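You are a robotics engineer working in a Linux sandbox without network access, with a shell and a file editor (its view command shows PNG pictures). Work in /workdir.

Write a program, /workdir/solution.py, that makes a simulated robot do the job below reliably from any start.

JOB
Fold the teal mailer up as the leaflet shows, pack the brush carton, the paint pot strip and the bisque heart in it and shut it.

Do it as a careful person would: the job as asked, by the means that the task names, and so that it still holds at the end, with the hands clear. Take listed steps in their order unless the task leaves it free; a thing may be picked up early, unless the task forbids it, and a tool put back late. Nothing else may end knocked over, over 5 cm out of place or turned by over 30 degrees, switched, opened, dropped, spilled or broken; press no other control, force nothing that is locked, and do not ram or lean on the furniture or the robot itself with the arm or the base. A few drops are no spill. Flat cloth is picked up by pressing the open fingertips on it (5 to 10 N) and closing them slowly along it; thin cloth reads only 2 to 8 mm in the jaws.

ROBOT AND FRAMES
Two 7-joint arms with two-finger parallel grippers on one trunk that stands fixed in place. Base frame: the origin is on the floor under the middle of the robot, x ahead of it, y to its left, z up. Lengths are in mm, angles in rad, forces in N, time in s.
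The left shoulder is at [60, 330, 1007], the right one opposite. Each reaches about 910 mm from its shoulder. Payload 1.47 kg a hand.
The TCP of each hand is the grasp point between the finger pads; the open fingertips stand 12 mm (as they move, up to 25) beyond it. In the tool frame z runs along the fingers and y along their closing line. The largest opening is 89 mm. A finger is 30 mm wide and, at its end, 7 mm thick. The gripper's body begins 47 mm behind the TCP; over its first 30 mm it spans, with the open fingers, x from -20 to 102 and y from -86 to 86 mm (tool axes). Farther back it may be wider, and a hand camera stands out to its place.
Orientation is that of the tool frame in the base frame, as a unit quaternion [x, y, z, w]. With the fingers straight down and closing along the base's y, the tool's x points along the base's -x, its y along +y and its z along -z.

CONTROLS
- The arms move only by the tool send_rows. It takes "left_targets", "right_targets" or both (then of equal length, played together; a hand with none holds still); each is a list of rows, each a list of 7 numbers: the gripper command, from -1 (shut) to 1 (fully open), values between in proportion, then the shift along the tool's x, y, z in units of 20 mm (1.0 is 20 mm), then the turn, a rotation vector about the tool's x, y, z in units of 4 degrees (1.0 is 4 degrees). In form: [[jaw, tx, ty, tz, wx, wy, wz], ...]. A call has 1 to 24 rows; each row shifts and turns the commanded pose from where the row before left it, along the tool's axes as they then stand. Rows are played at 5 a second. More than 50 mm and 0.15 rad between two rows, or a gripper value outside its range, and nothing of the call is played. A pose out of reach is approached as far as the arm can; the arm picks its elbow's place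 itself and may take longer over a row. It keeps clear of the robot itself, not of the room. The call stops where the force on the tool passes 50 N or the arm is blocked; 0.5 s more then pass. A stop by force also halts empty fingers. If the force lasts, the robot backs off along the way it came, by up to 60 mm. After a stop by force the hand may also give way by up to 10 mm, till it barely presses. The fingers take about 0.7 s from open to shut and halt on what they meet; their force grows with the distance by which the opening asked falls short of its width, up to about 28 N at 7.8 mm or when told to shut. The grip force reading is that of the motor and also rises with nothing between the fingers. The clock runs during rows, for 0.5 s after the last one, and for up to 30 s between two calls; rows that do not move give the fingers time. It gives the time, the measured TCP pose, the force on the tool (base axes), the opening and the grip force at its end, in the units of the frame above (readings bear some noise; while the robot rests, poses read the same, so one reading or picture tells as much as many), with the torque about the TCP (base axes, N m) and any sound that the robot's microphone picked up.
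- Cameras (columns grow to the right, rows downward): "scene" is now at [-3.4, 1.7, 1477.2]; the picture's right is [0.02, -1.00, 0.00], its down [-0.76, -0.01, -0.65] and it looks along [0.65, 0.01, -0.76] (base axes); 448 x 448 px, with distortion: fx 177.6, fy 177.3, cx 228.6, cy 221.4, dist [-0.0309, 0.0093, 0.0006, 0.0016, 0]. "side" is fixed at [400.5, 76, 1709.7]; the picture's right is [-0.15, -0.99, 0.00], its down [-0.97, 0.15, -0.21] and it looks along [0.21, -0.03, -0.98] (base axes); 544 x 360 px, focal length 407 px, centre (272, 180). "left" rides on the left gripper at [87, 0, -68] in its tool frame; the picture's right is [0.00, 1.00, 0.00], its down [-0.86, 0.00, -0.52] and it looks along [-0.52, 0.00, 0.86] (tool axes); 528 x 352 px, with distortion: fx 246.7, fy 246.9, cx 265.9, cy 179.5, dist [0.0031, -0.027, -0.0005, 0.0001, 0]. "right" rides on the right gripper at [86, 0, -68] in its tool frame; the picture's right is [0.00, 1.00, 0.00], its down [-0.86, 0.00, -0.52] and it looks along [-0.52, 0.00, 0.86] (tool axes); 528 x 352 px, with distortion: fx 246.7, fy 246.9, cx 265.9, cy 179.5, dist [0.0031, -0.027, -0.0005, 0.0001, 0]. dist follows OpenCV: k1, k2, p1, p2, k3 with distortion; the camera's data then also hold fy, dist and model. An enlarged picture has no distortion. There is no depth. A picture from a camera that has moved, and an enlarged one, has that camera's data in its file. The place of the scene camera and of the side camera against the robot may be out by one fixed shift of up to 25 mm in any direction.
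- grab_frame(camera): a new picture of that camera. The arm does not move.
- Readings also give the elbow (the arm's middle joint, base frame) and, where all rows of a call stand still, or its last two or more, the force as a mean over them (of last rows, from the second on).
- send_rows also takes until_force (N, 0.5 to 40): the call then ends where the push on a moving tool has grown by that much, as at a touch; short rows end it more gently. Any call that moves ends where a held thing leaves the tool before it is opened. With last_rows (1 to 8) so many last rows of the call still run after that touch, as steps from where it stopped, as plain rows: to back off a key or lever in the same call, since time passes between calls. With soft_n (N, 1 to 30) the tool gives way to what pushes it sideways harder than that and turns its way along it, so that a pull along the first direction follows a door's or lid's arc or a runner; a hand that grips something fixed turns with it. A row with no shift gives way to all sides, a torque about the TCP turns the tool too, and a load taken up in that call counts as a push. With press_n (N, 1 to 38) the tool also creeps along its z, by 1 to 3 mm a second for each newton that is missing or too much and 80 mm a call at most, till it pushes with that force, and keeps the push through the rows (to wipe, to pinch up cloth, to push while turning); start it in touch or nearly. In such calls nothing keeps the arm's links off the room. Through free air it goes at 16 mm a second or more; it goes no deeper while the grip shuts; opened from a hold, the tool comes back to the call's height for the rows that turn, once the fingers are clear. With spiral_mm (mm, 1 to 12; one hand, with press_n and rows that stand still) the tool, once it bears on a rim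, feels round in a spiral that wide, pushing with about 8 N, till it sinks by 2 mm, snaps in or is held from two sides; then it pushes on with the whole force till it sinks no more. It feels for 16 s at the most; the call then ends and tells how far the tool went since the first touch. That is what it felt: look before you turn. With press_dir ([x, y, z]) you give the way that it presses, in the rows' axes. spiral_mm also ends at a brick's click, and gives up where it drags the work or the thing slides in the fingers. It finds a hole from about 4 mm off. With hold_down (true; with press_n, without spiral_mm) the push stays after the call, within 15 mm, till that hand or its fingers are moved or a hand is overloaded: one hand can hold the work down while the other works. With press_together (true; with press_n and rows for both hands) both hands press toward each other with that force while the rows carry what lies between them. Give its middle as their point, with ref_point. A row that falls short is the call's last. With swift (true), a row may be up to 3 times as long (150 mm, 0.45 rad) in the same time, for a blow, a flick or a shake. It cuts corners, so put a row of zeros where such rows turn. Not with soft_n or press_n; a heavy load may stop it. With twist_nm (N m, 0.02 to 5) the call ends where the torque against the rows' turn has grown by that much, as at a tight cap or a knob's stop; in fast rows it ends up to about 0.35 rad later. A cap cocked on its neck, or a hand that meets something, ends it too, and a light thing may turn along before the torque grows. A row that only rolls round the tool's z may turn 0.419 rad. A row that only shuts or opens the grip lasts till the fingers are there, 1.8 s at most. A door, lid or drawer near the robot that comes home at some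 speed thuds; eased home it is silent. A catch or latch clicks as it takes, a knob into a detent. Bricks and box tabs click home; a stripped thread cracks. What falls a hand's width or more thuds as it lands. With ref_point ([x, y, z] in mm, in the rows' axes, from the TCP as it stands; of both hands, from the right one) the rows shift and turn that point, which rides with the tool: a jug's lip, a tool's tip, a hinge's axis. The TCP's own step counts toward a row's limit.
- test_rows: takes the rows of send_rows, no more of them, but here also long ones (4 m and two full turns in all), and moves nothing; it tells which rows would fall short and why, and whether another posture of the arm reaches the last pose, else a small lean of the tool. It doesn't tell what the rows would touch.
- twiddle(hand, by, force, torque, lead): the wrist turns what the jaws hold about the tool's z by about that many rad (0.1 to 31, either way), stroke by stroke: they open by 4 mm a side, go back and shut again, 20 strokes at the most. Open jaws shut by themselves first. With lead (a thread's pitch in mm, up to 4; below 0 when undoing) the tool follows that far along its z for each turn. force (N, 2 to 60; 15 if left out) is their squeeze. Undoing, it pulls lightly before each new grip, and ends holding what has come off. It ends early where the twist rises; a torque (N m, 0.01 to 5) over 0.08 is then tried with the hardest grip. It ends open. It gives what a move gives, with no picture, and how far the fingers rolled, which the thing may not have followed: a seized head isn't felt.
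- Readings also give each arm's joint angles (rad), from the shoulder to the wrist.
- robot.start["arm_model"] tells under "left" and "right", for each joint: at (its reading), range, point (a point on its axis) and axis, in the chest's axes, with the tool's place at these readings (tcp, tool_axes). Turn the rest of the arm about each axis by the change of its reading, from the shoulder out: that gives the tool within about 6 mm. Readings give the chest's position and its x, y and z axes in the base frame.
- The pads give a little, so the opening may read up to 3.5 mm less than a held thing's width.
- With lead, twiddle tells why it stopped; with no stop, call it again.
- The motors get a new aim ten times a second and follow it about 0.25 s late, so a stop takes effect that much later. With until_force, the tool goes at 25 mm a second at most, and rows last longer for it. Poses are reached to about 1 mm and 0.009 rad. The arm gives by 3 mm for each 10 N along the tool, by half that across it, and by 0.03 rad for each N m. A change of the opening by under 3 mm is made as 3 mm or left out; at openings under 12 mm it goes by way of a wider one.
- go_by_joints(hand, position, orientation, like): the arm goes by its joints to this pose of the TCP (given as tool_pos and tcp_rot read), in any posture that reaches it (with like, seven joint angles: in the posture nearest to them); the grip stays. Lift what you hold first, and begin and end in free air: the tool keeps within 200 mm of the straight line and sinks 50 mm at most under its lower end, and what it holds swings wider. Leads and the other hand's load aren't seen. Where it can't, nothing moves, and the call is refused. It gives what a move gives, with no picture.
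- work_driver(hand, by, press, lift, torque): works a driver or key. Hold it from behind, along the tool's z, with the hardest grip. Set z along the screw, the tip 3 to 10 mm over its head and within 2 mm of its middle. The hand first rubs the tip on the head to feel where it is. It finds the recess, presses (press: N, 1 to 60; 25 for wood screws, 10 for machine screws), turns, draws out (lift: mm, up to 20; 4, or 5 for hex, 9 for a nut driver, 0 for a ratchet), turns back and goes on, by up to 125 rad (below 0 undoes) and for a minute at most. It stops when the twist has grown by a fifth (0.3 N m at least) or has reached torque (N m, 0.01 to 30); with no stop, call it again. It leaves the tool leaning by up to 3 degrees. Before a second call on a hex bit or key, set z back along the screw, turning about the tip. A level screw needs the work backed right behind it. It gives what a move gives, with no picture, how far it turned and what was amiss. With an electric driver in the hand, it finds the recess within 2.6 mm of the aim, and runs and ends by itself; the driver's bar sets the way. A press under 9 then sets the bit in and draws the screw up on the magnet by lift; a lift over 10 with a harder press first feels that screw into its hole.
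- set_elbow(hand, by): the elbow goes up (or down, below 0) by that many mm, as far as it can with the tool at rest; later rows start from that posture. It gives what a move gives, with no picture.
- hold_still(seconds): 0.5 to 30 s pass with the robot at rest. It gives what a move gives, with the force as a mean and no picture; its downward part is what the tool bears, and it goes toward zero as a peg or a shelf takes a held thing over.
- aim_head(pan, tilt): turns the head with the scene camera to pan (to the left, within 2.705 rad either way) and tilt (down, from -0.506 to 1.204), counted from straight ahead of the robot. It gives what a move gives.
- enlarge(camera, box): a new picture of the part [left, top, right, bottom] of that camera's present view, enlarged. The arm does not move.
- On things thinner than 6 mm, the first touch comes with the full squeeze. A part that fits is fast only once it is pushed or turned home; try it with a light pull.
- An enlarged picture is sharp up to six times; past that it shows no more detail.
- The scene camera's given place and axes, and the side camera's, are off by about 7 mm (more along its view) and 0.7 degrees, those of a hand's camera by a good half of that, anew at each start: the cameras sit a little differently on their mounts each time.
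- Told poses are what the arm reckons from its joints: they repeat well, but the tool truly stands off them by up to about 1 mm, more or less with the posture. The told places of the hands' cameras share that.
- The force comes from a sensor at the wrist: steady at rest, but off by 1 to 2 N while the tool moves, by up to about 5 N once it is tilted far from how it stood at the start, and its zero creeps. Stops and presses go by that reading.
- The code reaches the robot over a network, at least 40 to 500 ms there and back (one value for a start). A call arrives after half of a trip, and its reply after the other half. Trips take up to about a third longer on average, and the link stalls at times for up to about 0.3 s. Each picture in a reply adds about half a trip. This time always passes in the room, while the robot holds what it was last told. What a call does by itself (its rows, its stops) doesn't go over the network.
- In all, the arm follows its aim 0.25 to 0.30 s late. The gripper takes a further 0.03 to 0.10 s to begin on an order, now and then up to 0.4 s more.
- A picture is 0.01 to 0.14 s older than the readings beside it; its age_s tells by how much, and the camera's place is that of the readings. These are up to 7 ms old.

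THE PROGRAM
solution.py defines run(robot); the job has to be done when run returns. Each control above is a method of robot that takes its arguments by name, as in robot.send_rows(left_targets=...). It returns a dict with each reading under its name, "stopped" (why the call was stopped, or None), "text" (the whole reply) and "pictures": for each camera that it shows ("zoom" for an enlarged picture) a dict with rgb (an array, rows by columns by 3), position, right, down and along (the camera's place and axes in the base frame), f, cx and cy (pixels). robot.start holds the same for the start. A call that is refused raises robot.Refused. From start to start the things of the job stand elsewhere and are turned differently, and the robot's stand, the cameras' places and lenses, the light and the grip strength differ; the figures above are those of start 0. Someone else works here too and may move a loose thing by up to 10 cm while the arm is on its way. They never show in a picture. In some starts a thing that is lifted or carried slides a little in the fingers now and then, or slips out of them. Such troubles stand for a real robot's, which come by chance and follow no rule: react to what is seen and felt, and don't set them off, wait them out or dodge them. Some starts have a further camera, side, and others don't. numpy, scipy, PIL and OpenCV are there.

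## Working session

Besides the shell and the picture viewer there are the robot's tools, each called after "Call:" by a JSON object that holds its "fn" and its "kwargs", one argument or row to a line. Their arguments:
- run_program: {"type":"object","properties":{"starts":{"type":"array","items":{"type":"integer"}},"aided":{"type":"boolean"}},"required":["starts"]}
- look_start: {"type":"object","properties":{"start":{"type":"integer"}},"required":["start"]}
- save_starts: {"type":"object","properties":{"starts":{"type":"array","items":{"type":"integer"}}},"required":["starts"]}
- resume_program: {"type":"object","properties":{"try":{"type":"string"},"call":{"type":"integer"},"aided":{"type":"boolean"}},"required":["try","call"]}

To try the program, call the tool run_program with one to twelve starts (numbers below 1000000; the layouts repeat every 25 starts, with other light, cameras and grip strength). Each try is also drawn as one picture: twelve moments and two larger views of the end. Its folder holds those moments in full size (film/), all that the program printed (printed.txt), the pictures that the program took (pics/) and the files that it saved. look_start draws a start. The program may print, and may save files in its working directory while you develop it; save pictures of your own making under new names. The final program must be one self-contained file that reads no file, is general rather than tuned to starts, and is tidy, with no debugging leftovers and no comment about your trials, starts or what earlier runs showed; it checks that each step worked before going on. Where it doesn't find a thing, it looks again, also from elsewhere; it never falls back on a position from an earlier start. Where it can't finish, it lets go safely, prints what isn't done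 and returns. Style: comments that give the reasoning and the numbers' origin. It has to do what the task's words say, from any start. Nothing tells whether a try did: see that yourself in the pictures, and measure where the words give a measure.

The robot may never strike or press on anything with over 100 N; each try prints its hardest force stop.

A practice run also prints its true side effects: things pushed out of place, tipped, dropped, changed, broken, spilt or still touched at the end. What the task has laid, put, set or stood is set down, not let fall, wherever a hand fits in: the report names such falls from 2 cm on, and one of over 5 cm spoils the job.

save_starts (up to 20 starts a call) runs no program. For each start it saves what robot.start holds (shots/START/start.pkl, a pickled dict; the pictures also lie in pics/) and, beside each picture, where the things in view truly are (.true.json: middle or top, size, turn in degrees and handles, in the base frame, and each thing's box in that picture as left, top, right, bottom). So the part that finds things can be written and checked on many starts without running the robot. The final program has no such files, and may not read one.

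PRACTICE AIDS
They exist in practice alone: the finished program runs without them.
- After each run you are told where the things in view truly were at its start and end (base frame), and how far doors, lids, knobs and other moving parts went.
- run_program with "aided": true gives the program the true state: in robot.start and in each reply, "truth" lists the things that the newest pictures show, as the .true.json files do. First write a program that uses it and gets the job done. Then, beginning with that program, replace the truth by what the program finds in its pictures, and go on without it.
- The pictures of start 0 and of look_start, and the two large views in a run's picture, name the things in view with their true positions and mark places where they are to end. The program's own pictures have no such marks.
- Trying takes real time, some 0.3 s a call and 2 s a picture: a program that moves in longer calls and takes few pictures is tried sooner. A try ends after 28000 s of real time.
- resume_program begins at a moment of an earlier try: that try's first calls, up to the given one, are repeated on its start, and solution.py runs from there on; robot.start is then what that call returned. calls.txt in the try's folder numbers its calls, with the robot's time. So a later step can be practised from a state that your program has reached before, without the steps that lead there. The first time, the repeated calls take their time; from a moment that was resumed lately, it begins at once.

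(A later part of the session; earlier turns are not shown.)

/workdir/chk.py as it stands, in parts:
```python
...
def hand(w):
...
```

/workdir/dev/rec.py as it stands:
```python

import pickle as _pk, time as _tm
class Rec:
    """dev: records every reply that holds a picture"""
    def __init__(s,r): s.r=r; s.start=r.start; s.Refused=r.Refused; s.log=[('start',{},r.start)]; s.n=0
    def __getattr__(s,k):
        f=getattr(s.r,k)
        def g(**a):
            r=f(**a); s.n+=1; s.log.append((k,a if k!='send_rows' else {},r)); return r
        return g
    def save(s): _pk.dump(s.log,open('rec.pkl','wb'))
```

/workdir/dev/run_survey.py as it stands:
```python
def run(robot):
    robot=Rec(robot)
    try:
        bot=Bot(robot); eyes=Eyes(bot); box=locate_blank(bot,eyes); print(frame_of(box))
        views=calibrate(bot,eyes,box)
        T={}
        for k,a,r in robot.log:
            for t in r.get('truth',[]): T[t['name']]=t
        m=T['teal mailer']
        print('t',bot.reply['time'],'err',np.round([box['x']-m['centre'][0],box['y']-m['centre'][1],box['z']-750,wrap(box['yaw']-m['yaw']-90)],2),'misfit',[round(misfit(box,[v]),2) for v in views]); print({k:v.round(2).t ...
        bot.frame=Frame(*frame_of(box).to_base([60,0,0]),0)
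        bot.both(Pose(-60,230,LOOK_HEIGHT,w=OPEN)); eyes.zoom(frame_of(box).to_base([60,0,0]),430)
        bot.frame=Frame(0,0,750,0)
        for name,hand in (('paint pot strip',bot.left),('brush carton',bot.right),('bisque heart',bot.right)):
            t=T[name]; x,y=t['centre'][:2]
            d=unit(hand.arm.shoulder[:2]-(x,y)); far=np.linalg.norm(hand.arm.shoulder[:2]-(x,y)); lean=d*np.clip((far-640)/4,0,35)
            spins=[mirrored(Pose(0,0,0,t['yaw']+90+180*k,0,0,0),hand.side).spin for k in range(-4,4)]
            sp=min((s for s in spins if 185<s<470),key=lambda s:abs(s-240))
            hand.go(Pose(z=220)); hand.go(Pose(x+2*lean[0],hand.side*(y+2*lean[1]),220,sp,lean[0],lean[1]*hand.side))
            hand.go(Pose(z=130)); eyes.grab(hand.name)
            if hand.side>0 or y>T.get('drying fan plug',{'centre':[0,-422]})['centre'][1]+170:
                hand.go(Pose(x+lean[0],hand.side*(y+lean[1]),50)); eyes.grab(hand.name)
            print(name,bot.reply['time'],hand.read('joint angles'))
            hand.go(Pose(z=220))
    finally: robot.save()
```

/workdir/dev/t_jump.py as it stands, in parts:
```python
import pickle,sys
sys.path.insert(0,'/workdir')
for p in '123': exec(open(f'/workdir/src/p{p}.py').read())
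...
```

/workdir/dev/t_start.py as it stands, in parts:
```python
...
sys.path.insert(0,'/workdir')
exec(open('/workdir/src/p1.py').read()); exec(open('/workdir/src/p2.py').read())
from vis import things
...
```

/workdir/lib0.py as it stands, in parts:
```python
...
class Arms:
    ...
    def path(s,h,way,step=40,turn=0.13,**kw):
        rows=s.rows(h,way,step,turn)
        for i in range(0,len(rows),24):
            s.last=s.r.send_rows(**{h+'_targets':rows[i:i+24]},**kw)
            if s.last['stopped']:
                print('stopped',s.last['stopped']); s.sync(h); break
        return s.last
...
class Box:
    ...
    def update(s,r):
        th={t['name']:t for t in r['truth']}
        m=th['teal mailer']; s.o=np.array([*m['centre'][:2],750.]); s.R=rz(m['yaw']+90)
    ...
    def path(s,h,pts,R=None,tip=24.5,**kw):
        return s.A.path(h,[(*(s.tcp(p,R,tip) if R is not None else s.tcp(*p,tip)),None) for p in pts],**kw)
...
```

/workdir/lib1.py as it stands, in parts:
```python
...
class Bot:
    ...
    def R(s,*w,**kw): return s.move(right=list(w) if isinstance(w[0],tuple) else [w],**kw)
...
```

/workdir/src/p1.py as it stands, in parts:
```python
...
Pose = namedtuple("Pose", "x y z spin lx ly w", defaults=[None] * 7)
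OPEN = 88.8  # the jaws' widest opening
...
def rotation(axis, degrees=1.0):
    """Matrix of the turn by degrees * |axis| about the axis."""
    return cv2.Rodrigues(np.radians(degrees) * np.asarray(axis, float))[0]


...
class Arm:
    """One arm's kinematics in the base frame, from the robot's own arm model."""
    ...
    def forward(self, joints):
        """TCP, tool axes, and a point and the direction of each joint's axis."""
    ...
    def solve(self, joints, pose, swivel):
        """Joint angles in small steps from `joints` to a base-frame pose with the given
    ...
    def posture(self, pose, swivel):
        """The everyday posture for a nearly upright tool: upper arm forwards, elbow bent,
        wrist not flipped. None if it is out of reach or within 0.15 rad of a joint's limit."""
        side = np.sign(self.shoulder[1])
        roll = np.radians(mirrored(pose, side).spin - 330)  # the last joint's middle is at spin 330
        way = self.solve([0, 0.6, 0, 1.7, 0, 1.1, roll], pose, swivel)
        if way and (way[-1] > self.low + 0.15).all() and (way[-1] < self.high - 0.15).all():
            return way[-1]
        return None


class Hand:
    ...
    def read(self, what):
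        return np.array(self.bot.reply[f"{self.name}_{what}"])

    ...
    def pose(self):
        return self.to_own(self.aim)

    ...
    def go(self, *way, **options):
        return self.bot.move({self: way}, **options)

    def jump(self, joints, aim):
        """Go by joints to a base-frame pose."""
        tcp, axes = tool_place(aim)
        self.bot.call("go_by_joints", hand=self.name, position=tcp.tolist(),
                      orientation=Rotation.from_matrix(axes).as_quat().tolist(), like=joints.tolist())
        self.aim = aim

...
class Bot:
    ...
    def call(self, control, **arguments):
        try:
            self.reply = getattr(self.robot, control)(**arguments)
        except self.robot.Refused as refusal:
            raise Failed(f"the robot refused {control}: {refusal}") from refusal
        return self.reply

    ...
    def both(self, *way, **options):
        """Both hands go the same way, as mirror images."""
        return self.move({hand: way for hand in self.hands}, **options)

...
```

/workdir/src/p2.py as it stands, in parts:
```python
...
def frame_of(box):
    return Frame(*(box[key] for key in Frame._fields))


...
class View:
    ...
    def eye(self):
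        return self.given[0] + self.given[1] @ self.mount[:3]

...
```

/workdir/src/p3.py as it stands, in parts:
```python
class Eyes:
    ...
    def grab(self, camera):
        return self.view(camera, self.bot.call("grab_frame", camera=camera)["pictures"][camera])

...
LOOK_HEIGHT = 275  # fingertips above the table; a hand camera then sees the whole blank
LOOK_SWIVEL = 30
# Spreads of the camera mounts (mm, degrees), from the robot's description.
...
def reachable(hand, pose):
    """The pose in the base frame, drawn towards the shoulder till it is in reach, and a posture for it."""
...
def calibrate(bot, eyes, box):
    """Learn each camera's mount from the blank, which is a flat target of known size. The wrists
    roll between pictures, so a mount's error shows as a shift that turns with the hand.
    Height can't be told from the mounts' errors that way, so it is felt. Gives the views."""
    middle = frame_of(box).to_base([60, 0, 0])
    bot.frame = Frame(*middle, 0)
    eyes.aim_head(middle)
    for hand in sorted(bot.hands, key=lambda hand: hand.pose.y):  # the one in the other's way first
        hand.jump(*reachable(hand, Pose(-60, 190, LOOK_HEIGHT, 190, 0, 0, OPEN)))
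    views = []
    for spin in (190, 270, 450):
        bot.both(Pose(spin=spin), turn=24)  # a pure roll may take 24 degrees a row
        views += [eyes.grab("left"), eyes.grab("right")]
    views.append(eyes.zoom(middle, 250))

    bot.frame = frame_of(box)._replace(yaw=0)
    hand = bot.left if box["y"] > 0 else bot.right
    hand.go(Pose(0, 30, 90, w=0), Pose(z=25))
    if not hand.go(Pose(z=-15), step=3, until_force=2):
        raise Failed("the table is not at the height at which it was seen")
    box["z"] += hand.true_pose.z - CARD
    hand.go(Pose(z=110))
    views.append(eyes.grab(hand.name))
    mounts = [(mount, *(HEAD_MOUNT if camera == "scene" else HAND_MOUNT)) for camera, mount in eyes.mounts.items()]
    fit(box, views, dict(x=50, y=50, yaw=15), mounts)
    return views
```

```bash
cd /workdir; python3 - <<'EOF'
s=open('src/p1.py').read()
s=s.replace("""            self.reply = getattr(self.robot, control)(**arguments)
""","""            self.reply = {**self.reply, **getattr(self.robot, control)(**arguments)}  # pictures come without readings
""")
open('src/p1.py','w').write(s)
EOF
cat > dev/fake.py <<'EOF'
"""dev: kinematic stand-in for the robot. exec after the program's source."""
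import pickle,sys,inspect
sys.path.insert(0,'/workdir')
import chk
from vis import things as true_things, table as true_table
def lsq_track(arm,j,p,R):
    for _ in range(8):
        t,Q,pts,ax=arm.forward(j); e=np.r_[(p-t)/1000,Rotation.from_matrix(R@Q.T).as_rotvec()]; J=np.vstack([np.cross(ax,t-pts).T/1000,ax.T])
        if np.abs(e).max()<1e-4: break
        d=J.T@np.linalg.solve(J@J.T+1e-5*np.eye(6),e); j=j+d*min(1,0.3/np.abs(d).max())
    return j
class Fake:
    class Refused(Exception): pass
    def __init__(s,n):
        s.start=pickle.load(open(f'/workdir/shots/{n}/start.pkl','rb')); s.T=true_things(n); s.start['truth']=list(s.T.values()); s.edge,s.yc=true_table(n)
        H=('left','right'); s.arm={h:Arm(s.start,h) for h in H}
        s.p={h:np.array(s.start[h+'_tool_pos'],float) for h in H}; s.R={h:Rotation.from_quat(s.start[h+'_tcp_rot']).as_matrix() for h in H}
        s.w={h:88.8 for h in H}; s.j={h:np.array(s.start[h+'_joint angles']) for h in H}; s.t=0; s.n=0; s.notes={}; s.grip=None; s.watch=None
    def rep(s,stop=None):
        s.n+=1; r={'stopped':stop,'text':'heard: click','pictures':{},'time':s.t}
        for h in s.p:
            w=s.grip(h,s.w[h]) if s.grip else s.w[h]
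            r.update({h+'_tool_pos':s.p[h].tolist(),h+'_tcp_rot':Rotation.from_matrix(s.R[h]).as_quat().tolist(),h+'_force':[0,0,0],h+'_grip_width':w,h+'_joint angles':list(s.j[h]),h+'_gripper_force':0})
        return r
    def where(s):
        f=sys._getframe(); skip={'where','note','step','send_rows','go_by_joints','call','play','move','go','both','jump','set_swivel','press_on','lift_off','g','<genexpr>','<lambda>','watch'}
        while f.f_code.co_name in skip: f=f.f_back
        return f'{f.f_code.co_name}:{f.f_lineno}'
    def note(s,h,what,v):
        k=(s.where(),h[0],what); s.notes[k]=min(s.notes.get(k,1e9),v)
    def pts(s,h): return np.vstack(list(chk.hand(s.w[h]).values()))@s.R[h].T+s.p[h]
    def step(s,h):
        a=s.arm[h]; j=s.j[h]; t,_,P,_=a.forward(j); e=np.linalg.norm(t-s.p[h])
        if e>8: s.note(h,'UNREACH',-e)
        m=np.minimum(j-a.low,a.high-j)
        for i in range(7):
            if m[i]<0.2: s.note(h,f'J{i+1}',m[i])
        if j[3]<0.65: s.note(h,'J4straight',j[3])
        if j[1]<0.08: s.note(h,'J2',j[1])
        if np.linalg.norm(P[5]-P[0])<270: s.note(h,'NEAR',np.linalg.norm(P[5]-P[0]))
        Q=s.pts(h); lo=np.array([s.edge+33,s.yc-470,750]); hi=np.array([s.edge+137,s.yc-400,922])
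        d=np.linalg.norm(np.maximum(np.maximum(lo-Q,Q-hi),0),axis=1).min()
        if d<25: s.note(h,'POST',d)
        on=(Q[:,0]>s.edge)&(Q[:,1]<s.yc+320)
        if on.any() and Q[on,2].min()<749: s.note(h,'TABLE',Q[on,2].min()-750)
        o='left' if h=='right' else 'right'
        if np.linalg.norm(s.p[h]-s.p[o])<330:
            d=chk.cKDTree(s.pts(o)[::5]).query(Q[::5])[0].min()
            if d<20: s.note(h,'HANDS',d)
        if s.watch: s.watch(s,h)
    def send_rows(s,**k):
        rows={h:k[h+'_targets'] for h in s.p if h+'_targets' in k}; N=len(next(iter(rows.values()))); assert 0<N<=24; s.t+=0.7
        for i in range(N):
            for h in rows:
                r=np.array(rows[h][i]); a=np.radians(np.linalg.norm(r[4:])*4); roll=np.linalg.norm(r[1:6])<1e-3
                assert np.linalg.norm(r[1:4])*20<=50 and a<=(0.419 if roll else 0.15) and abs(r[0])<=1,(r,s.where())
                s.p[h]=s.p[h]+s.R[h]@r[1:4]*20; s.R[h]=s.R[h]@rotation(r[4:],4); s.w[h]=(r[0]+1)*44.4
                s.j[h]=lsq_track(s.arm[h],s.j[h],s.p[h],s.R[h])
            s.t+=0.2
            if 'until_force' in k and (min(s.pts(h)[:,2].min() for h in rows)<753 or i>=0.7*N-1): return s.rep(f'stopped in row {i+1}: touch, as was asked')
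            for h in rows: s.step(h)
        return s.rep()
    def go_by_joints(s,hand,position,orientation,like):
        h=hand; j0=s.j[h]
        for j in np.linspace(j0,like,7)[1:]:
            s.j[h]=j; s.p[h],s.R[h]=s.arm[h].forward(j)[:2]; s.step(h)
        s.p[h]=np.array(position); s.R[h]=Rotation.from_quat(orientation).as_matrix(); s.t+=1.5; return s.rep()
    def hold_still(s,seconds): s.t+=seconds; return s.rep()
    def aim_head(s,pan,tilt): return s.rep()
    def grab_frame(s,camera): return {'stopped':None,'text':'','pictures':{camera:s.start['pictures'][camera]}}
    def enlarge(s,camera,box): return {'stopped':None,'text':'','pictures':{'zoom':s.start['pictures'][camera]}}
    def report(s):
        by={}
        for (w,h,what),v in s.notes.items(): by.setdefault(w,[]).append(f'{h}:{what}={v:.2f}' if what[0]=='J' else f'{h}:{what}={v:.0f}')
        return ' | '.join(w+' '+' '.join(v) for w,v in by.items())
EOF
cat src/p1.py src/p2.py src/p3.py dev/rec.py dev/run_survey.py > solution.py
cd /tmp && python3 - <<'EOF' 2>&1 | grep -v -E "^(Frame|\{|t |paint|brush|bisque)"
exec(open('/workdir/solution.py').read()); exec(open('/workdir/dev/fake.py').read())
import os; os.chdir('/workdir'); Rec.save=lambda s:0
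for n in (0,1,3,5,8,16,18,22):
    F=Fake(n); run(F); print(n,round(F.t),F.report())
EOF
```

```text
Traceback (most recent call last):
  File "<stdin>", line 1, in <module>
  File "<string>", line 4, in <module>
  File "/workdir/chk.py", line 51, in <module>
    ARM=pickle.load(open('shots/0/start.pkl','rb'))['arm_model']
                    ~~~~^^^^^^^^^^^^^^^^^^^^^^^^^^
FileNotFoundError: [Errno 2] No such file or directory: 'shots/0/start.pkl'
```

```bash
cd /workdir; python3 - <<'EOF' 2>&1 | grep -v -E "^(Frame|\{|t |paint|brush|bisque)"
exec(open('/workdir/solution.py').read()); exec(open('/workdir/dev/fake.py').read())
Rec.save=lambda s:0
for n in (0,1,3,5,8,16,18,22):
    F=Fake(n); run(F); print(n,round(F.t),F.report())
EOF
```

```text
 -1.49474364]
 -2.31445383]
 -0.61302357]
0 50 calibrate:732 l:J2=-0.13 r:J2=-0.27 | run:779 r:J2=0.08
 -1.53279829]
 -0.66281672]
 -2.27407901]
1 47 calibrate:732 l:J2=-0.13 r:J2=-0.59 | run:780 r:POST=16 | run:784 r:POST=20
 -0.86830316]
 -1.76220481]
 -0.2090192 ]
3 44 calibrate:732 l:J2=-0.27 r:J2=-0.22 | calibrate:735 r:J2=0.05 | calibrate:741 l:J2=-0.44 | calibrate:742 l:J2=-0.48 | calibrate:745 l:J2=-0.43 | run:772 l:J2=-0.19 r:J2=-0.06 | run:779 l:J2=-0.12 r:J2=-0.04 | run:780 l:J2=-0.28 r:POST=11 | run:782 l:J2=-0.45 | run:784 l:J2=-0.37 r:POST=11
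 -0.7124513 ]
 -2.07399598]
 -2.04749861]
5 44 calibrate:732 r:J2=-0.61 l:J2=-0.04 | calibrate:741 r:J2=-0.35 | calibrate:742 r:J2=-0.39 | calibrate:745 r:J2=-0.34 | run:772 r:J2=-0.10 l:J2=0.04 | run:779 l:J2=0.05 r:J2=-0.63 | run:780 r:J2=-0.66 | run:782 r:J2=-0.77 | run:784 r:J2=-0.72
 -2.0921616 ]
 -1.10938784]
 -1.96649274]
8 47 calibrate:732 r:J2=-0.34 l:J2=-0.15 | calibrate:735 r:J2=0.05 | run:772 r:J2=0.02 | run:779 l:J2=-0.09 r:J2=0.04 | run:780 l:J2=-0.06 r:POST=0 | run:784 l:J2=-0.09 r:POST=0
 -0.10665175]
 -0.12233475]
 -1.28516494]
16 45 calibrate:732 l:J2=-0.41 r:J2=-0.14
  0.1288137 ]
 -1.38597853]
  0.06756562]
18 44 calibrate:732 r:J2=-0.60
 -1.04702169]
 -0.38603514]
 -0.79280124]
22 42 calibrate:732 l:J2=-0.29 | calibrate:741 l:J2=-0.59 | calibrate:742 l:J2=-0.63 | calibrate:745 l:J2=-0.58 | run:772 l:J2=-0.36 | run:779 l:J2=-0.20 | run:780 l:J2=-0.32 | run:782 l:J2=-0.47 | run:784 l:J2=-0.41
```

```bash
cd /workdir; python3 - <<'EOF'
s=open('src/p1.py').read()
s=s.replace("""        way = self.solve([0, 0.6, 0, 1.7, 0, 1.1, roll], pose, swivel)
        if way and (way[-1] > self.low + 0.15).all() and (way[-1] < self.high - 0.15).all():
""","""        way = self.solve([-0.8, 0.7, 1.1, 1.7, -0.4, 1.2, roll], pose, swivel)
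        if way and way[-1][1] > 0 and np.minimum(way[-1] - self.low, self.high - way[-1]).min() > 0.15:
""").replace("upper arm forwards, elbow bent,","upper arm forwards and outwards,").replace("""        wrist not flipped. None if it is out of reach or within 0.15 rad of a joint's limit.\"\"\"""","""        neither shoulder nor wrist flipped. None if out of reach or within 0.15 rad of a limit.\"\"\"""")
open('src/p1.py','w').write(s)
s=open('src/p3.py').read()
s=s.replace("""    for hand in sorted(bot.hands, key=lambda hand: hand.pose.y):  # the one in the other's way first
        hand.jump(*reachable(hand, Pose(-60, 190, LOOK_HEIGHT, 190, 0, 0, OPEN)))
    views = []
    for spin in (190, 270, 450):
        bot.both(Pose(spin=spin), turn=24)  # a pure roll may take 24 degrees a row
        views += [eyes.grab("left"), eyes.grab("right")]
""","""    views = []
    for spin in (190, 270, 450):
        for hand in sorted(bot.hands, key=lambda hand: hand.pose.y):  # the one in the other's way first
            hand.jump(*reachable(hand, Pose(-60, 190, LOOK_HEIGHT, spin, 0, 0, OPEN)))
        views += [eyes.grab("left"), eyes.grab("right")]
""").replace("LOOK_SWIVEL = 30","LOOK_SWIVEL = 35")
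open('src/p3.py','w').write(s)
s=open('dev/run_survey.py').read()
s=s.replace("""            hand.go(Pose(z=130)); eyes.grab(hand.name)
            if hand.side>0 or y>T.get('drying fan plug',{'centre':[0,-422]})['centre'][1]+170:
""","""            eyes.grab(hand.name)
            if hand.side>0 or y>T.get('drying fan plug',{'centre':[0,-422]})['centre'][1]+190:
""").replace("            print(name,bot.reply['time'],hand.read('joint angles'))\n","").replace("; print(frame_of(box))","").replace("; print({k:v.round(2).tolist() for k,v in eyes.mounts.items()})","")
open('dev/run_survey.py','w').write(s)
EOF
cat src/p1.py src/p2.py src/p3.py dev/rec.py dev/run_survey.py > solution.py
python3 - <<'EOF' 2>&1 | grep -v -E "^(Frame|\{|t |paint|brush|bisque)"
exec(open('/workdir/solution.py').read()); exec(open('/workdir/dev/fake.py').read())
Rec.save=lambda s:0
for n in (0,1,3,5,8,16,18,22):
    F=Fake(n); run(F); print(n,round(F.t),F.report())
EOF
```

```text
0 49 calibrate:734 l:J2=-0.12 r:J2=-0.26
1 45 calibrate:734 l:J2=-0.12 r:J2=-0.58
3 41 calibrate:734 l:J2=-0.26 r:J2=-0.20
5 42 calibrate:734 r:J2=-0.60 l:J2=-0.03
8 45 calibrate:734 r:J2=-0.33 l:J2=-0.14
16 44 calibrate:734 l:J2=-0.40 r:J2=-0.13
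18 41 calibrate:734 r:J2=-0.58
22 39 calibrate:734 l:J2=-0.28
```

Call:
{"fn": "run_program", "kwargs": {
  "starts": [0,1,8,16,18,22],
  "aided": true
}}

```text
start 0: the program ran to its end; ended at 63 s after 41 calls; force stops 0; side effects: none; picture: runs/049_start0/film.png
truly, at the start (base frame, mm): teal mailer middle [628.0, 79.0, 752.0], turned -111.0 degrees; brush carton middle [520.0, -159.0, 758.0], turned -104.0 degrees; teal mailer inside top [632.0, 78.0, 753.0], turned -111.0 degrees; paint pot strip middle [764.0, 312.0, 758.0], turned 158.0 degrees; bisque heart middle [699.0, -155.0, 758.0], turned 151.0 degrees; drying fan plug middle [565.0, -372.0, 865.0], turned 0.0 degrees; teal mailer front wall middle [560.0, 105.0, 751.0], turned to 0.0 degrees (shut 90.0, open 0.0); teal mailer right inner wall middle [566.0, -84.0, 752.0], turned to -0.0 degrees (shut 90.0, open 0.0); teal mailer left front ear middle [596.0, 198.0, 751.0], turned to -0.0 degrees (shut 90.0, open 0.0); teal mailer right wall top middle [577.0, -55.0, 752.0], turned to -0.0 degrees (shut 90.0, open 0.0); teal mailer right front ear middle [525.0, 12.0, 751.0], turned to 0.0 degrees (shut 90.0, open 0.0); teal mailer right outer wall middle [589.0, -26.0, 752.0], turned to 0.0 degrees (shut 90.0, open 0.0); teal mailer left outer wall middle [668.0, 184.0, 752.0], turned to 0.0 degrees (shut 90.0, open 0.0); teal mailer left wall top middle [680.0, 214.0, 752.0], turned to 0.0 degrees (shut 90.0, open 0.0); teal mailer right back ear middle [661.0, -40.0, 752.0], turned to 0.0 degrees (shut 90.0, open 0.0); teal mailer left inner wall middle [690.0, 242.0, 752.0], turned to 0.0 degrees (shut 90.0, open 0.0)
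truly, at the end (base frame, mm): teal mailer middle [629.0, 79.0, 751.0], turned -111.0 degrees; brush carton middle [547.0, -202.0, 758.0], turned -100.0 degrees; teal mailer inside top [632.0, 78.0, 753.0], turned -111.0 degrees; paint pot strip middle [764.0, 312.0, 758.0], turned 158.0 degrees; bisque heart middle [699.0, -155.0, 758.0], turned 151.0 degrees; teal mailer left inner wall middle [691.0, 242.0, 752.0], turned to 0.0 degrees (shut 90.0, open 0.0); teal mailer right lid wing middle [732.0, -59.0, 751.0], turned to 0.0 degrees (shut 90.0, open 0.0); teal mailer left wall top middle [680.0, 213.0, 752.0], turned to 0.0 degrees (shut 90.0, open 0.0); teal mailer right back ear middle [661.0, -40.0, 751.0], turned to 0.0 degrees (shut 90.0, open 0.0); teal mailer right inner wall middle [567.0, -85.0, 752.0], turned to -0.0 degrees (shut 90.0, open 0.0); teal mailer left outer wall middle [668.0, 184.0, 752.0], turned to 0.0 degrees (shut 90.0, open 0.0); teal mailer right wall top middle [578.0, -56.0, 752.0], turned to -0.0 degrees (shut 90.0, open 0.0); drying fan plug middle [565.0, -372.0, 865.0], turned 0.0 degrees; teal mailer left back ear middle [732.0, 146.0, 752.0], turned to 0.0 degrees (shut 90.0, open 0.0); teal mailer right outer wall middle [589.0, -26.0, 752.0], turned to 0.0 degrees (shut 90.0, open 0.0); teal mailer left front ear middle [596.0, 198.0, 752.0], turned to 0.0 degrees (shut 90.0, open 0.0)
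truly, parts that move: teal mailer front wall turns from 90 (shut) to 0 (open) degrees: 0 at the start, 0 to 0 on the way, 0 at the end; teal mailer right inner wall turns from 90 (shut) to 0 (open) degrees: -0 at the start, -0 to -0 on the way, -0 at the end; teal mailer left front ear turns from 90 (shut) to 0 (open) degrees: -0 at the start, -0 to -0 on the way, 0 at the end; teal mailer right wall top turns from 90 (shut) to 0 (open) degrees: -0 at the start, -0 to -0 on the way, -0 at the end; teal mailer right front ear turns from 90 (shut) to 0 (open) degrees: 0 at the start, 0 to 0 on the way, 0 at the end; teal mailer right outer wall turns from 90 (shut) to 0 (open) degrees: 0 at the start, 0 to 0 on the way, 0 at the end; teal mailer left outer wall turns from 90 (shut) to 0 (open) degrees: 0 at the start, 0 to 0 on the way, 0 at the end; teal mailer left wall top turns from 90 (shut) to 0 (open) degrees: 0 at the start, 0 to 0 on the way, 0 at the end
t 26.7 err [-0.93  0.95  0.12  0.07] misfit [np.float32(0.2), np.float32(0.3), np.float32(0.5), np.float32(0.68), np.float32(0.31), np.float32(0.41), np.float32(0.15), np.float32(0.04)]

start 1: the program ran to its end; ended at 59 s after 38 calls; force stops 0; side effects: none; picture: runs/049_start1/film.png
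truly, at the start (base frame, mm): teal mailer middle [571.0, -36.0, 751.0], turned -96.0 degrees; brush carton middle [678.0, -210.0, 758.0], turned -17.0 degrees; teal mailer inside top [575.0, -36.0, 753.0], turned -96.0 degrees; paint pot strip middle [790.0, 176.0, 758.0], turned -44.0 degrees; bisque heart middle [517.0, -322.0, 758.0], turned 77.0 degrees; drying fan plug middle [515.0, -472.0, 865.0], turned 0.0 degrees; teal mailer left front ear middle [509.0, 70.0, 751.0], turned to -0.0 degrees (shut 90.0, open 0.0); teal mailer right inner wall middle [554.0, -210.0, 751.0], turned to -0.0 degrees (shut 90.0, open 0.0); teal mailer right front ear middle [489.0, -128.0, 751.0], turned to -0.0 degrees (shut 90.0, open 0.0); teal mailer left inner wall middle [588.0, 138.0, 751.0], turned to -0.0 degrees (shut 90.0, open 0.0); teal mailer right wall top middle [557.0, -179.0, 751.0], turned to -0.0 degrees (shut 90.0, open 0.0); teal mailer left wall top middle [585.0, 107.0, 751.0], turned to -0.0 degrees (shut 90.0, open 0.0); teal mailer left outer wall middle [582.0, 76.0, 751.0], turned to -0.0 degrees (shut 90.0, open 0.0); teal mailer right outer wall middle [560.0, -147.0, 751.0], turned to -0.0 degrees (shut 90.0, open 0.0); teal mailer front wall middle [498.0, -29.0, 751.0], turned to 0.0 degrees (shut 90.0, open 0.0); teal mailer right back ear middle [634.0, -142.0, 751.0], turned to 0.0 degrees (shut 90.0, open 0.0)
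truly, at the end (base frame, mm): teal mailer middle [571.0, -35.0, 752.0], turned -96.0 degrees; brush carton middle [678.0, -210.0, 758.0], turned -17.0 degrees; teal mailer inside top [575.0, -36.0, 753.0], turned -96.0 degrees; paint pot strip middle [790.0, 176.0, 758.0], turned -44.0 degrees; bisque heart middle [517.0, -322.0, 758.0], turned 77.0 degrees; drying fan plug middle [515.0, -472.0, 865.0], turned 0.0 degrees; teal mailer right inner wall middle [555.0, -210.0, 752.0], turned to -0.0 degrees (shut 90.0, open 0.0); teal mailer left lid wing middle [726.0, 42.0, 752.0], turned to -0.0 degrees (shut 90.0, open 0.0); teal mailer right wall top middle [558.0, -179.0, 752.0], turned to -0.0 degrees (shut 90.0, open 0.0); teal mailer left back ear middle [653.0, 56.0, 752.0], turned to 0.0 degrees (shut 90.0, open 0.0); teal mailer left inner wall middle [588.0, 139.0, 752.0], turned to -0.0 degrees (shut 90.0, open 0.0); teal mailer right outer wall middle [561.0, -147.0, 752.0], turned to 0.0 degrees (shut 90.0, open 0.0); teal mailer left wall top middle [585.0, 108.0, 752.0], turned to -0.0 degrees (shut 90.0, open 0.0); teal mailer right front ear middle [490.0, -127.0, 752.0], turned to 0.0 degrees (shut 90.0, open 0.0); teal mailer left outer wall middle [582.0, 76.0, 752.0], turned to 0.0 degrees (shut 90.0, open 0.0); teal mailer right back ear middle [634.0, -142.0, 752.0], turned to 0.0 degrees (shut 90.0, open 0.0)
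truly, parts that move: teal mailer left front ear turns from 90 (shut) to 0 (open) degrees: -0 at the start, -0 to -0 on the way, -0 at the end; teal mailer right inner wall turns from 90 (shut) to 0 (open) degrees: -0 at the start, -0 to -0 on the way, -0 at the end; teal mailer right front ear turns from 90 (shut) to 0 (open) degrees: -0 at the start, -0 to -0 on the way, 0 at the end; teal mailer left inner wall turns from 90 (shut) to 0 (open) degrees: -0 at the start, -0 to -0 on the way, -0 at the end; teal mailer right wall top turns from 90 (shut) to 0 (open) degrees: -0 at the start, -0 to -0 on the way, -0 at the end; teal mailer left wall top turns from 90 (shut) to 0 (open) degrees: -0 at the start, -0 to -0 on the way, -0 at the end; teal mailer left outer wall turns from 90 (shut) to 0 (open) degrees: -0 at the start, -0 to -0 on the way, 0 at the end; teal mailer right outer wall turns from 90 (shut) to 0 (open) degrees: -0 at the start, -0 to -0 on the way, 0 at the end
t 28.1 err [-0.12 -2.07 -0.18  0.44] misfit [np.float32(0.23), np.float32(0.13), np.float32(0.25), np.float32(0.2), np.float32(0.12), np.float32(0.15), np.float32(0.22), np.float32(0.09)]

start 8: the program ran to its end; ended at 64 s after 39 calls; force stops 0; side effects: none; picture: runs/049_start8/film.png
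truly, at the start (base frame, mm): teal mailer middle [538.0, -20.0, 751.0], turned -105.0 degrees; brush carton middle [749.0, -222.0, 758.0], turned 16.0 degrees; teal mailer inside top [542.0, -21.0, 753.0], turned -105.0 degrees; paint pot strip middle [508.0, 271.0, 758.0], turned -48.0 degrees; bisque heart middle [582.0, -317.0, 758.0], turned 61.0 degrees; teal mailer left front ear middle [493.0, 95.0, 751.0], turned to -0.0 degrees (shut 90.0, open 0.0); teal mailer left wall top middle [574.0, 119.0, 751.0], turned to -0.0 degrees (shut 90.0, open 0.0); teal mailer left inner wall middle [582.0, 149.0, 751.0], turned to -0.0 degrees (shut 90.0, open 0.0); teal mailer left outer wall middle [566.0, 89.0, 751.0], turned to -0.0 degrees (shut 90.0, open 0.0); teal mailer right inner wall middle [494.0, -189.0, 751.0], turned to -0.0 degrees (shut 90.0, open 0.0); teal mailer right wall top middle [502.0, -159.0, 751.0], turned to -0.0 degrees (shut 90.0, open 0.0); teal mailer right front ear middle [443.0, -98.0, 751.0], turned to -0.0 degrees (shut 90.0, open 0.0); teal mailer front wall middle [467.0, -1.0, 751.0], turned to 0.0 degrees (shut 90.0, open 0.0); teal mailer right outer wall middle [510.0, -128.0, 751.0], turned to -0.0 degrees (shut 90.0, open 0.0); teal mailer right back ear middle [583.0, -134.0, 751.0], turned to 0.0 degrees (shut 90.0, open 0.0); teal mailer left back ear middle [633.0, 58.0, 751.0], turned to 0.0 degrees (shut 90.0, open 0.0)
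truly, at the end (base frame, mm): teal mailer middle [538.0, -20.0, 752.0], turned -105.0 degrees; brush carton middle [749.0, -222.0, 758.0], turned 16.0 degrees; teal mailer inside top [542.0, -21.0, 753.0], turned -105.0 degrees; paint pot strip middle [508.0, 271.0, 758.0], turned -48.0 degrees; bisque heart middle [582.0, -317.0, 758.0], turned 61.0 degrees; drying fan plug middle [515.0, -472.0, 865.0], turned 0.0 degrees; teal mailer left inner wall middle [583.0, 150.0, 752.0], turned to -0.0 degrees (shut 90.0, open 0.0); teal mailer right inner wall middle [494.0, -189.0, 752.0], turned to -0.0 degrees (shut 90.0, open 0.0); teal mailer left wall top middle [575.0, 120.0, 752.0], turned to -0.0 degrees (shut 90.0, open 0.0); teal mailer left front ear middle [494.0, 95.0, 752.0], turned to -0.0 degrees (shut 90.0, open 0.0); teal mailer right wall top middle [502.0, -159.0, 752.0], turned to -0.0 degrees (shut 90.0, open 0.0); teal mailer right back ear middle [583.0, -134.0, 752.0], turned to 0.0 degrees (shut 90.0, open 0.0); teal mailer right lid wing middle [656.0, -146.0, 751.0], turned to -0.0 degrees (shut 90.0, open 0.0); teal mailer left outer wall middle [567.0, 89.0, 752.0], turned to 0.0 degrees (shut 90.0, open 0.0); teal mailer right outer wall middle [510.0, -128.0, 752.0], turned to 0.0 degrees (shut 90.0, open 0.0); drying fan cord middle [538.0, -570.0, 765.0]
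truly, parts that move: teal mailer left front ear turns from 90 (shut) to 0 (open) degrees: -0 at the start, -0 to -0 on the way, -0 at the end; teal mailer left wall top turns from 90 (shut) to 0 (open) degrees: -0 at the start, -0 to -0 on the way, -0 at the end; teal mailer left inner wall turns from 90 (shut) to 0 (open) degrees: -0 at the start, -0 to -0 on the way, -0 at the end; teal mailer left outer wall turns from 90 (shut) to 0 (open) degrees: -0 at the start, -0 to -0 on the way, 0 at the end; teal mailer right inner wall turns from 90 (shut) to 0 (open) degrees: -0 at the start, -0 to -0 on the way, -0 at the end; teal mailer right wall top turns from 90 (shut) to 0 (open) degrees: -0 at the start, -0 to -0 on the way, -0 at the end; teal mailer right front ear turns from 90 (shut) to 0 (open) degrees: -0 at the start, -0 to -0 on the way, 0 at the end; teal mailer front wall turns from 90 (shut) to 0 (open) degrees: 0 at the start, 0 to 0 on the way, 0 at the end
t 30.6 err [ 0.05  0.38 -0.07  0.39] misfit [np.float32(0.18), np.float32(0.16), np.float32(0.22), np.float32(0.16), np.float32(0.17), np.float32(0.11), np.float32(0.14), np.float32(0.05)]

start 16: the program ran to its end; ended at 60 s after 39 calls; force stops 0; side effects: none; picture: runs/049_start16/film.png
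truly, at the start (base frame, mm): teal mailer middle [559.0, 62.0, 751.0], turned -66.0 degrees; brush carton middle [769.0, -75.0, 758.0], turned -33.0 degrees; teal mailer inside top [562.0, 64.0, 753.0], turned -66.0 degrees; paint pot strip middle [772.0, 377.0, 758.0], turned -123.0 degrees; bisque heart middle [511.0, -119.0, 758.0], turned 33.0 degrees; teal mailer left inner wall middle [487.0, 222.0, 751.0], turned to -0.0 degrees (shut 90.0, open 0.0); teal mailer left front ear middle [452.0, 124.0, 751.0], turned to -0.0 degrees (shut 90.0, open 0.0); teal mailer left wall top middle [500.0, 194.0, 751.0], turned to -0.0 degrees (shut 90.0, open 0.0); teal mailer left outer wall middle [513.0, 164.0, 751.0], turned to -0.0 degrees (shut 90.0, open 0.0); drying fan plug middle [515.0, -322.0, 865.0], turned 0.0 degrees; teal mailer right front ear middle [533.0, -58.0, 751.0], turned to -0.0 degrees (shut 90.0, open 0.0); teal mailer left back ear middle [584.0, 183.0, 751.0], turned to 0.0 degrees (shut 90.0, open 0.0); teal mailer front wall middle [491.0, 32.0, 751.0], turned to 0.0 degrees (shut 90.0, open 0.0); teal mailer right outer wall middle [604.0, -40.0, 751.0], turned to -0.0 degrees (shut 90.0, open 0.0); teal mailer back wall middle [626.0, 92.0, 751.0], turned to -0.0 degrees (shut 90.0, open 0.0); teal mailer left lid wing middle [654.0, 206.0, 751.0], turned to 0.0 degrees (shut 90.0, open 0.0)
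truly, at the end (base frame, mm): teal mailer middle [559.0, 62.0, 752.0], turned -66.0 degrees; brush carton middle [769.0, -75.0, 758.0], turned -33.0 degrees; teal mailer inside top [562.0, 64.0, 753.0], turned -66.0 degrees; paint pot strip middle [772.0, 377.0, 758.0], turned -123.0 degrees; bisque heart middle [511.0, -119.0, 758.0], turned 33.0 degrees; teal mailer right front ear middle [533.0, -58.0, 752.0], turned to -0.0 degrees (shut 90.0, open 0.0); drying fan plug middle [515.0, -322.0, 865.0], turned 0.0 degrees; teal mailer right wall top middle [617.0, -69.0, 752.0], turned to -0.0 degrees (shut 90.0, open 0.0); teal mailer right inner wall middle [630.0, -98.0, 752.0], turned to -0.0 degrees (shut 90.0, open 0.0); teal mailer right outer wall middle [604.0, -40.0, 752.0], turned to 0.0 degrees (shut 90.0, open 0.0); teal mailer front wall middle [491.0, 32.0, 752.0], turned to 0.0 degrees (shut 90.0, open 0.0); teal mailer left lid wing middle [654.0, 206.0, 751.0], turned to -0.0 degrees (shut 90.0, open 0.0); teal mailer right back ear middle [665.0, 1.0, 751.0], turned to 0.0 degrees (shut 90.0, open 0.0); teal mailer tuck flap middle [755.0, 150.0, 752.0], turned to -0.0 degrees (shut 90.0, open 0.0); teal mailer back wall middle [626.0, 92.0, 751.0], turned to 0.0 degrees (shut 90.0, open 0.0); teal mailer left front ear middle [452.0, 123.0, 752.0], turned to 0.0 degrees (shut 90.0, open 0.0)
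truly, parts that move: teal mailer left inner wall turns from 90 (shut) to 0 (open) degrees: -0 at the start, -0 to -0 on the way, -0 at the end; teal mailer left front ear turns from 90 (shut) to 0 (open) degrees: -0 at the start, -0 to -0 on the way, 0 at the end; teal mailer left wall top turns from 90 (shut) to 0 (open) degrees: -0 at the start, -0 to -0 on the way, -0 at the end; teal mailer left outer wall turns from 90 (shut) to 0 (open) degrees: -0 at the start, -0 to -0 on the way, 0 at the end; teal mailer right front ear turns from 90 (shut) to 0 (open) degrees: -0 at the start, -0 to -0 on the way, -0 at the end; teal mailer left back ear turns from 90 (shut) to 0 (open) degrees: 0 at the start, 0 to 0 on the way, 0 at the end; teal mailer front wall turns from 90 (shut) to 0 (open) degrees: 0 at the start, 0 to 0 on the way, 0 at the end; teal mailer right outer wall turns from 90 (shut) to 0 (open) degrees: -0 at the start, -0 to -0 on the way, 0 at the end
t 29.1 err [-0.04  0.23  0.03 -0.1 ] misfit [np.float32(0.18), np.float32(0.19), np.float32(0.11), np.float32(0.28), np.float32(0.15), np.float32(0.27), np.float32(0.13), np.float32(0.04)]

start 18: the program ran to its end; ended at 60 s after 38 calls; force stops 0; side effects: none; picture: runs/049_start18/film.png
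truly, at the start (base frame, mm): teal mailer middle [592.0, -118.0, 751.0], turned -110.0 degrees; brush carton middle [717.0, -356.0, 758.0], turned 10.0 degrees; teal mailer inside top [595.0, -119.0, 753.0], turned -110.0 degrees; paint pot strip middle [689.0, 220.0, 758.0], turned -102.0 degrees; bisque heart middle [622.0, -328.0, 758.0], turned -72.0 degrees; teal mailer right inner wall middle [532.0, -282.0, 751.0], turned to -0.0 degrees (shut 90.0, open 0.0); teal mailer right front ear middle [489.0, -187.0, 751.0], turned to -0.0 degrees (shut 90.0, open 0.0); teal mailer right wall top middle [542.0, -253.0, 751.0], turned to -0.0 degrees (shut 90.0, open 0.0); teal mailer right outer wall middle [553.0, -223.0, 751.0], turned to -0.0 degrees (shut 90.0, open 0.0); teal mailer left front ear middle [558.0, 0.0, 751.0], turned to -0.0 degrees (shut 90.0, open 0.0); teal mailer right back ear middle [626.0, -236.0, 751.0], turned to 0.0 degrees (shut 90.0, open 0.0); drying fan plug middle [515.0, -522.0, 865.0], turned 0.0 degrees; teal mailer front wall middle [522.0, -93.0, 751.0], turned to 0.0 degrees (shut 90.0, open 0.0); teal mailer left outer wall middle [630.0, -13.0, 751.0], turned to -0.0 degrees (shut 90.0, open 0.0); teal mailer left wall top middle [641.0, 17.0, 751.0], turned to -0.0 degrees (shut 90.0, open 0.0); teal mailer left inner wall middle [651.0, 46.0, 751.0], turned to -0.0 degrees (shut 90.0, open 0.0)
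truly, at the end (base frame, mm): teal mailer middle [592.0, -118.0, 752.0], turned -110.0 degrees; brush carton middle [717.0, -356.0, 758.0], turned 10.0 degrees; teal mailer inside top [596.0, -119.0, 753.0], turned -110.0 degrees; paint pot strip middle [689.0, 220.0, 758.0], turned -102.0 degrees; bisque heart middle [622.0, -328.0, 758.0], turned -72.0 degrees; teal mailer right back ear middle [626.0, -236.0, 752.0], turned to 0.0 degrees (shut 90.0, open 0.0); teal mailer right inner wall middle [532.0, -282.0, 752.0], turned to -0.0 degrees (shut 90.0, open 0.0); teal mailer right lid wing middle [698.0, -254.0, 752.0], turned to -0.0 degrees (shut 90.0, open 0.0); teal mailer right wall top middle [543.0, -253.0, 752.0], turned to -0.0 degrees (shut 90.0, open 0.0); drying fan plug middle [515.0, -522.0, 865.0], turned 0.0 degrees; teal mailer right outer wall middle [554.0, -223.0, 752.0], turned to 0.0 degrees (shut 90.0, open 0.0); teal mailer left inner wall middle [652.0, 47.0, 752.0], turned to -0.0 degrees (shut 90.0, open 0.0); teal mailer back wall middle [662.0, -143.0, 751.0], turned to 0.0 degrees (shut 90.0, open 0.0); teal mailer lid middle [730.0, -168.0, 752.0], turned to 0.0 degrees (shut 90.0, open 0.0); teal mailer right front ear middle [490.0, -186.0, 752.0], turned to 0.0 degrees (shut 90.0, open 0.0); teal mailer left wall top middle [641.0, 18.0, 752.0], turned to -0.0 degrees (shut 90.0, open 0.0)
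truly, parts that move: teal mailer right inner wall turns from 90 (shut) to 0 (open) degrees: -0 at the start, -0 to -0 on the way, -0 at the end; teal mailer right front ear turns from 90 (shut) to 0 (open) degrees: -0 at the start, -0 to -0 on the way, 0 at the end; teal mailer right wall top turns from 90 (shut) to 0 (open) degrees: -0 at the start, -0 to -0 on the way, -0 at the end; teal mailer right outer wall turns from 90 (shut) to 0 (open) degrees: -0 at the start, -0 to -0 on the way, 0 at the end; teal mailer left front ear turns from 90 (shut) to 0 (open) degrees: -0 at the start, -0 to -0 on the way, 0 at the end; teal mailer right back ear turns from 90 (shut) to 0 (open) degrees: 0 at the start, 0 to 0 on the way, 0 at the end; teal mailer front wall turns from 90 (shut) to 0 (open) degrees: 0 at the start, 0 to 0 on the way, 0 at the end; teal mailer left outer wall turns from 90 (shut) to 0 (open) degrees: -0 at the start, -0 to -0 on the way, 0 at the end
t 29.8 err [-1.18 -0.58 -0.07  0.07] misfit [np.float32(0.2), np.float32(0.16), np.float32(0.46), np.float32(0.16), np.float32(0.21), np.float32(0.3), np.float32(0.08), np.float32(0.01)]

start 22: the program ran to its end; ended at 62 s after 37 calls; force stops 0; side effects: none; picture: runs/049_start22/film.png
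truly, at the start (base frame, mm): teal mailer middle [601.0, 207.0, 751.0], turned 156.0 degrees; brush carton middle [721.0, -85.0, 758.0], turned -24.0 degrees; teal mailer inside top [600.0, 203.0, 753.0], turned 156.0 degrees; paint pot strip middle [568.0, 405.0, 758.0], turned -124.0 degrees; bisque heart middle [538.0, -160.0, 758.0], turned 169.0 degrees; teal mailer right inner wall middle [441.0, 278.0, 751.0], turned to -0.0 degrees (shut 90.0, open 0.0); teal mailer tuck flap middle [514.0, 10.0, 751.0], turned to -0.0 degrees (shut 90.0, open 0.0); teal mailer right wall top middle [470.0, 265.0, 751.0], turned to -0.0 degrees (shut 90.0, open 0.0); teal mailer right outer wall middle [499.0, 252.0, 751.0], turned to -0.0 degrees (shut 90.0, open 0.0); drying fan plug middle [515.0, -322.0, 865.0], turned 0.0 degrees; teal mailer right front ear middle [540.0, 313.0, 751.0], turned to -0.0 degrees (shut 90.0, open 0.0); teal mailer right back ear middle [481.0, 181.0, 751.0], turned to 0.0 degrees (shut 90.0, open 0.0); teal mailer lid middle [542.0, 73.0, 751.0], turned to -0.0 degrees (shut 90.0, open 0.0); teal mailer left lid wing middle [627.0, 36.0, 751.0], turned to 0.0 degrees (shut 90.0, open 0.0); teal mailer right lid wing middle [458.0, 111.0, 751.0], turned to 0.0 degrees (shut 90.0, open 0.0); teal mailer front wall middle [631.0, 274.0, 751.0], turned to 0.0 degrees (shut 90.0, open 0.0)
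truly, at the end (base frame, mm): teal mailer middle [601.0, 207.0, 751.0], turned 156.0 degrees; brush carton middle [721.0, -85.0, 758.0], turned -24.0 degrees; teal mailer inside top [600.0, 203.0, 753.0], turned 156.0 degrees; paint pot strip middle [568.0, 405.0, 758.0], turned -124.0 degrees; bisque heart middle [538.0, -160.0, 758.0], turned 169.0 degrees; drying fan plug middle [515.0, -322.0, 865.0], turned 0.0 degrees; teal mailer right front ear middle [540.0, 313.0, 752.0], turned to 0.0 degrees (shut 90.0, open 0.0); teal mailer front wall middle [631.0, 274.0, 752.0], turned to 0.0 degrees (shut 90.0, open 0.0); teal mailer right outer wall middle [499.0, 252.0, 752.0], turned to 0.0 degrees (shut 90.0, open 0.0); teal mailer right wall top middle [470.0, 265.0, 752.0], turned to -0.0 degrees (shut 90.0, open 0.0); teal mailer tuck flap middle [514.0, 10.0, 751.0], turned to 0.0 degrees (shut 90.0, open 0.0); teal mailer right inner wall middle [441.0, 278.0, 752.0], turned to -0.0 degrees (shut 90.0, open 0.0); teal mailer left lid wing middle [627.0, 36.0, 751.0], turned to 0.0 degrees (shut 90.0, open 0.0); teal mailer left front ear middle [721.0, 233.0, 752.0], turned to 0.0 degrees (shut 90.0, open 0.0); teal mailer lid middle [542.0, 73.0, 751.0], turned to 0.0 degrees (shut 90.0, open 0.0); teal mailer right back ear middle [481.0, 181.0, 752.0], turned to 0.0 degrees (shut 90.0, open 0.0)
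truly, parts that move: teal mailer right inner wall turns from 90 (shut) to 0 (open) degrees: -0 at the start, -0 to -0 on the way, -0 at the end; teal mailer tuck flap turns from 90 (shut) to 0 (open) degrees: -0 at the start, -0 to -0 on the way, 0 at the end; teal mailer right wall top turns from 90 (shut) to 0 (open) degrees: -0 at the start, -0 to -0 on the way, -0 at the end; teal mailer right outer wall turns from 90 (shut) to 0 (open) degrees: -0 at the start, -0 to -0 on the way, 0 at the end; teal mailer right front ear turns from 90 (shut) to 0 (open) degrees: -0 at the start, -0 to -0 on the way, 0 at the end; teal mailer right back ear turns from 90 (shut) to 0 (open) degrees: 0 at the start, 0 to 0 on the way, 0 at the end; teal mailer lid turns from 90 (shut) to 0 (open) degrees: -0 at the start, -0 to -0 on the way, 0 at the end; teal mailer left lid wing turns from 90 (shut) to 0 (open) degrees: 0 at the start, 0 to 0 on the way, 0 at the end
t 31.8 err [-0.22 -0.67  0.02  0.08] misfit [np.float32(0.09), np.float32(0.27), np.float32(0.07), np.float32(0.05), np.float32(0.11), np.float32(0.19), np.float32(0.07), np.float32(0.07)]
```

```bash
cd /workdir; ls -la runs/049_start0 | head -12
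```

```text
total 12436
drwxr-xr-x  4 agent agent     4096 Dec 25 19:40 .
drwxr-xr-x 61 agent agent     4096 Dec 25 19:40 ..
-rw-r--r--  1 agent agent      831 Jan  1  1970 calls.txt
drwxr-xr-x  2 agent agent     4096 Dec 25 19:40 film
-rw-r--r--  1 agent agent  1110604 Jan  1  1970 film.png
drwxr-xr-x  2 agent agent     4096 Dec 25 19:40 pics
-rw-r--r--  1 agent agent      186 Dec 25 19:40 printed.txt
-rw-r--r--  1 agent agent 11553421 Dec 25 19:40 rec.pkl
-rw-r--r--  1 agent agent    38283 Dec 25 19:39 solution.py
```

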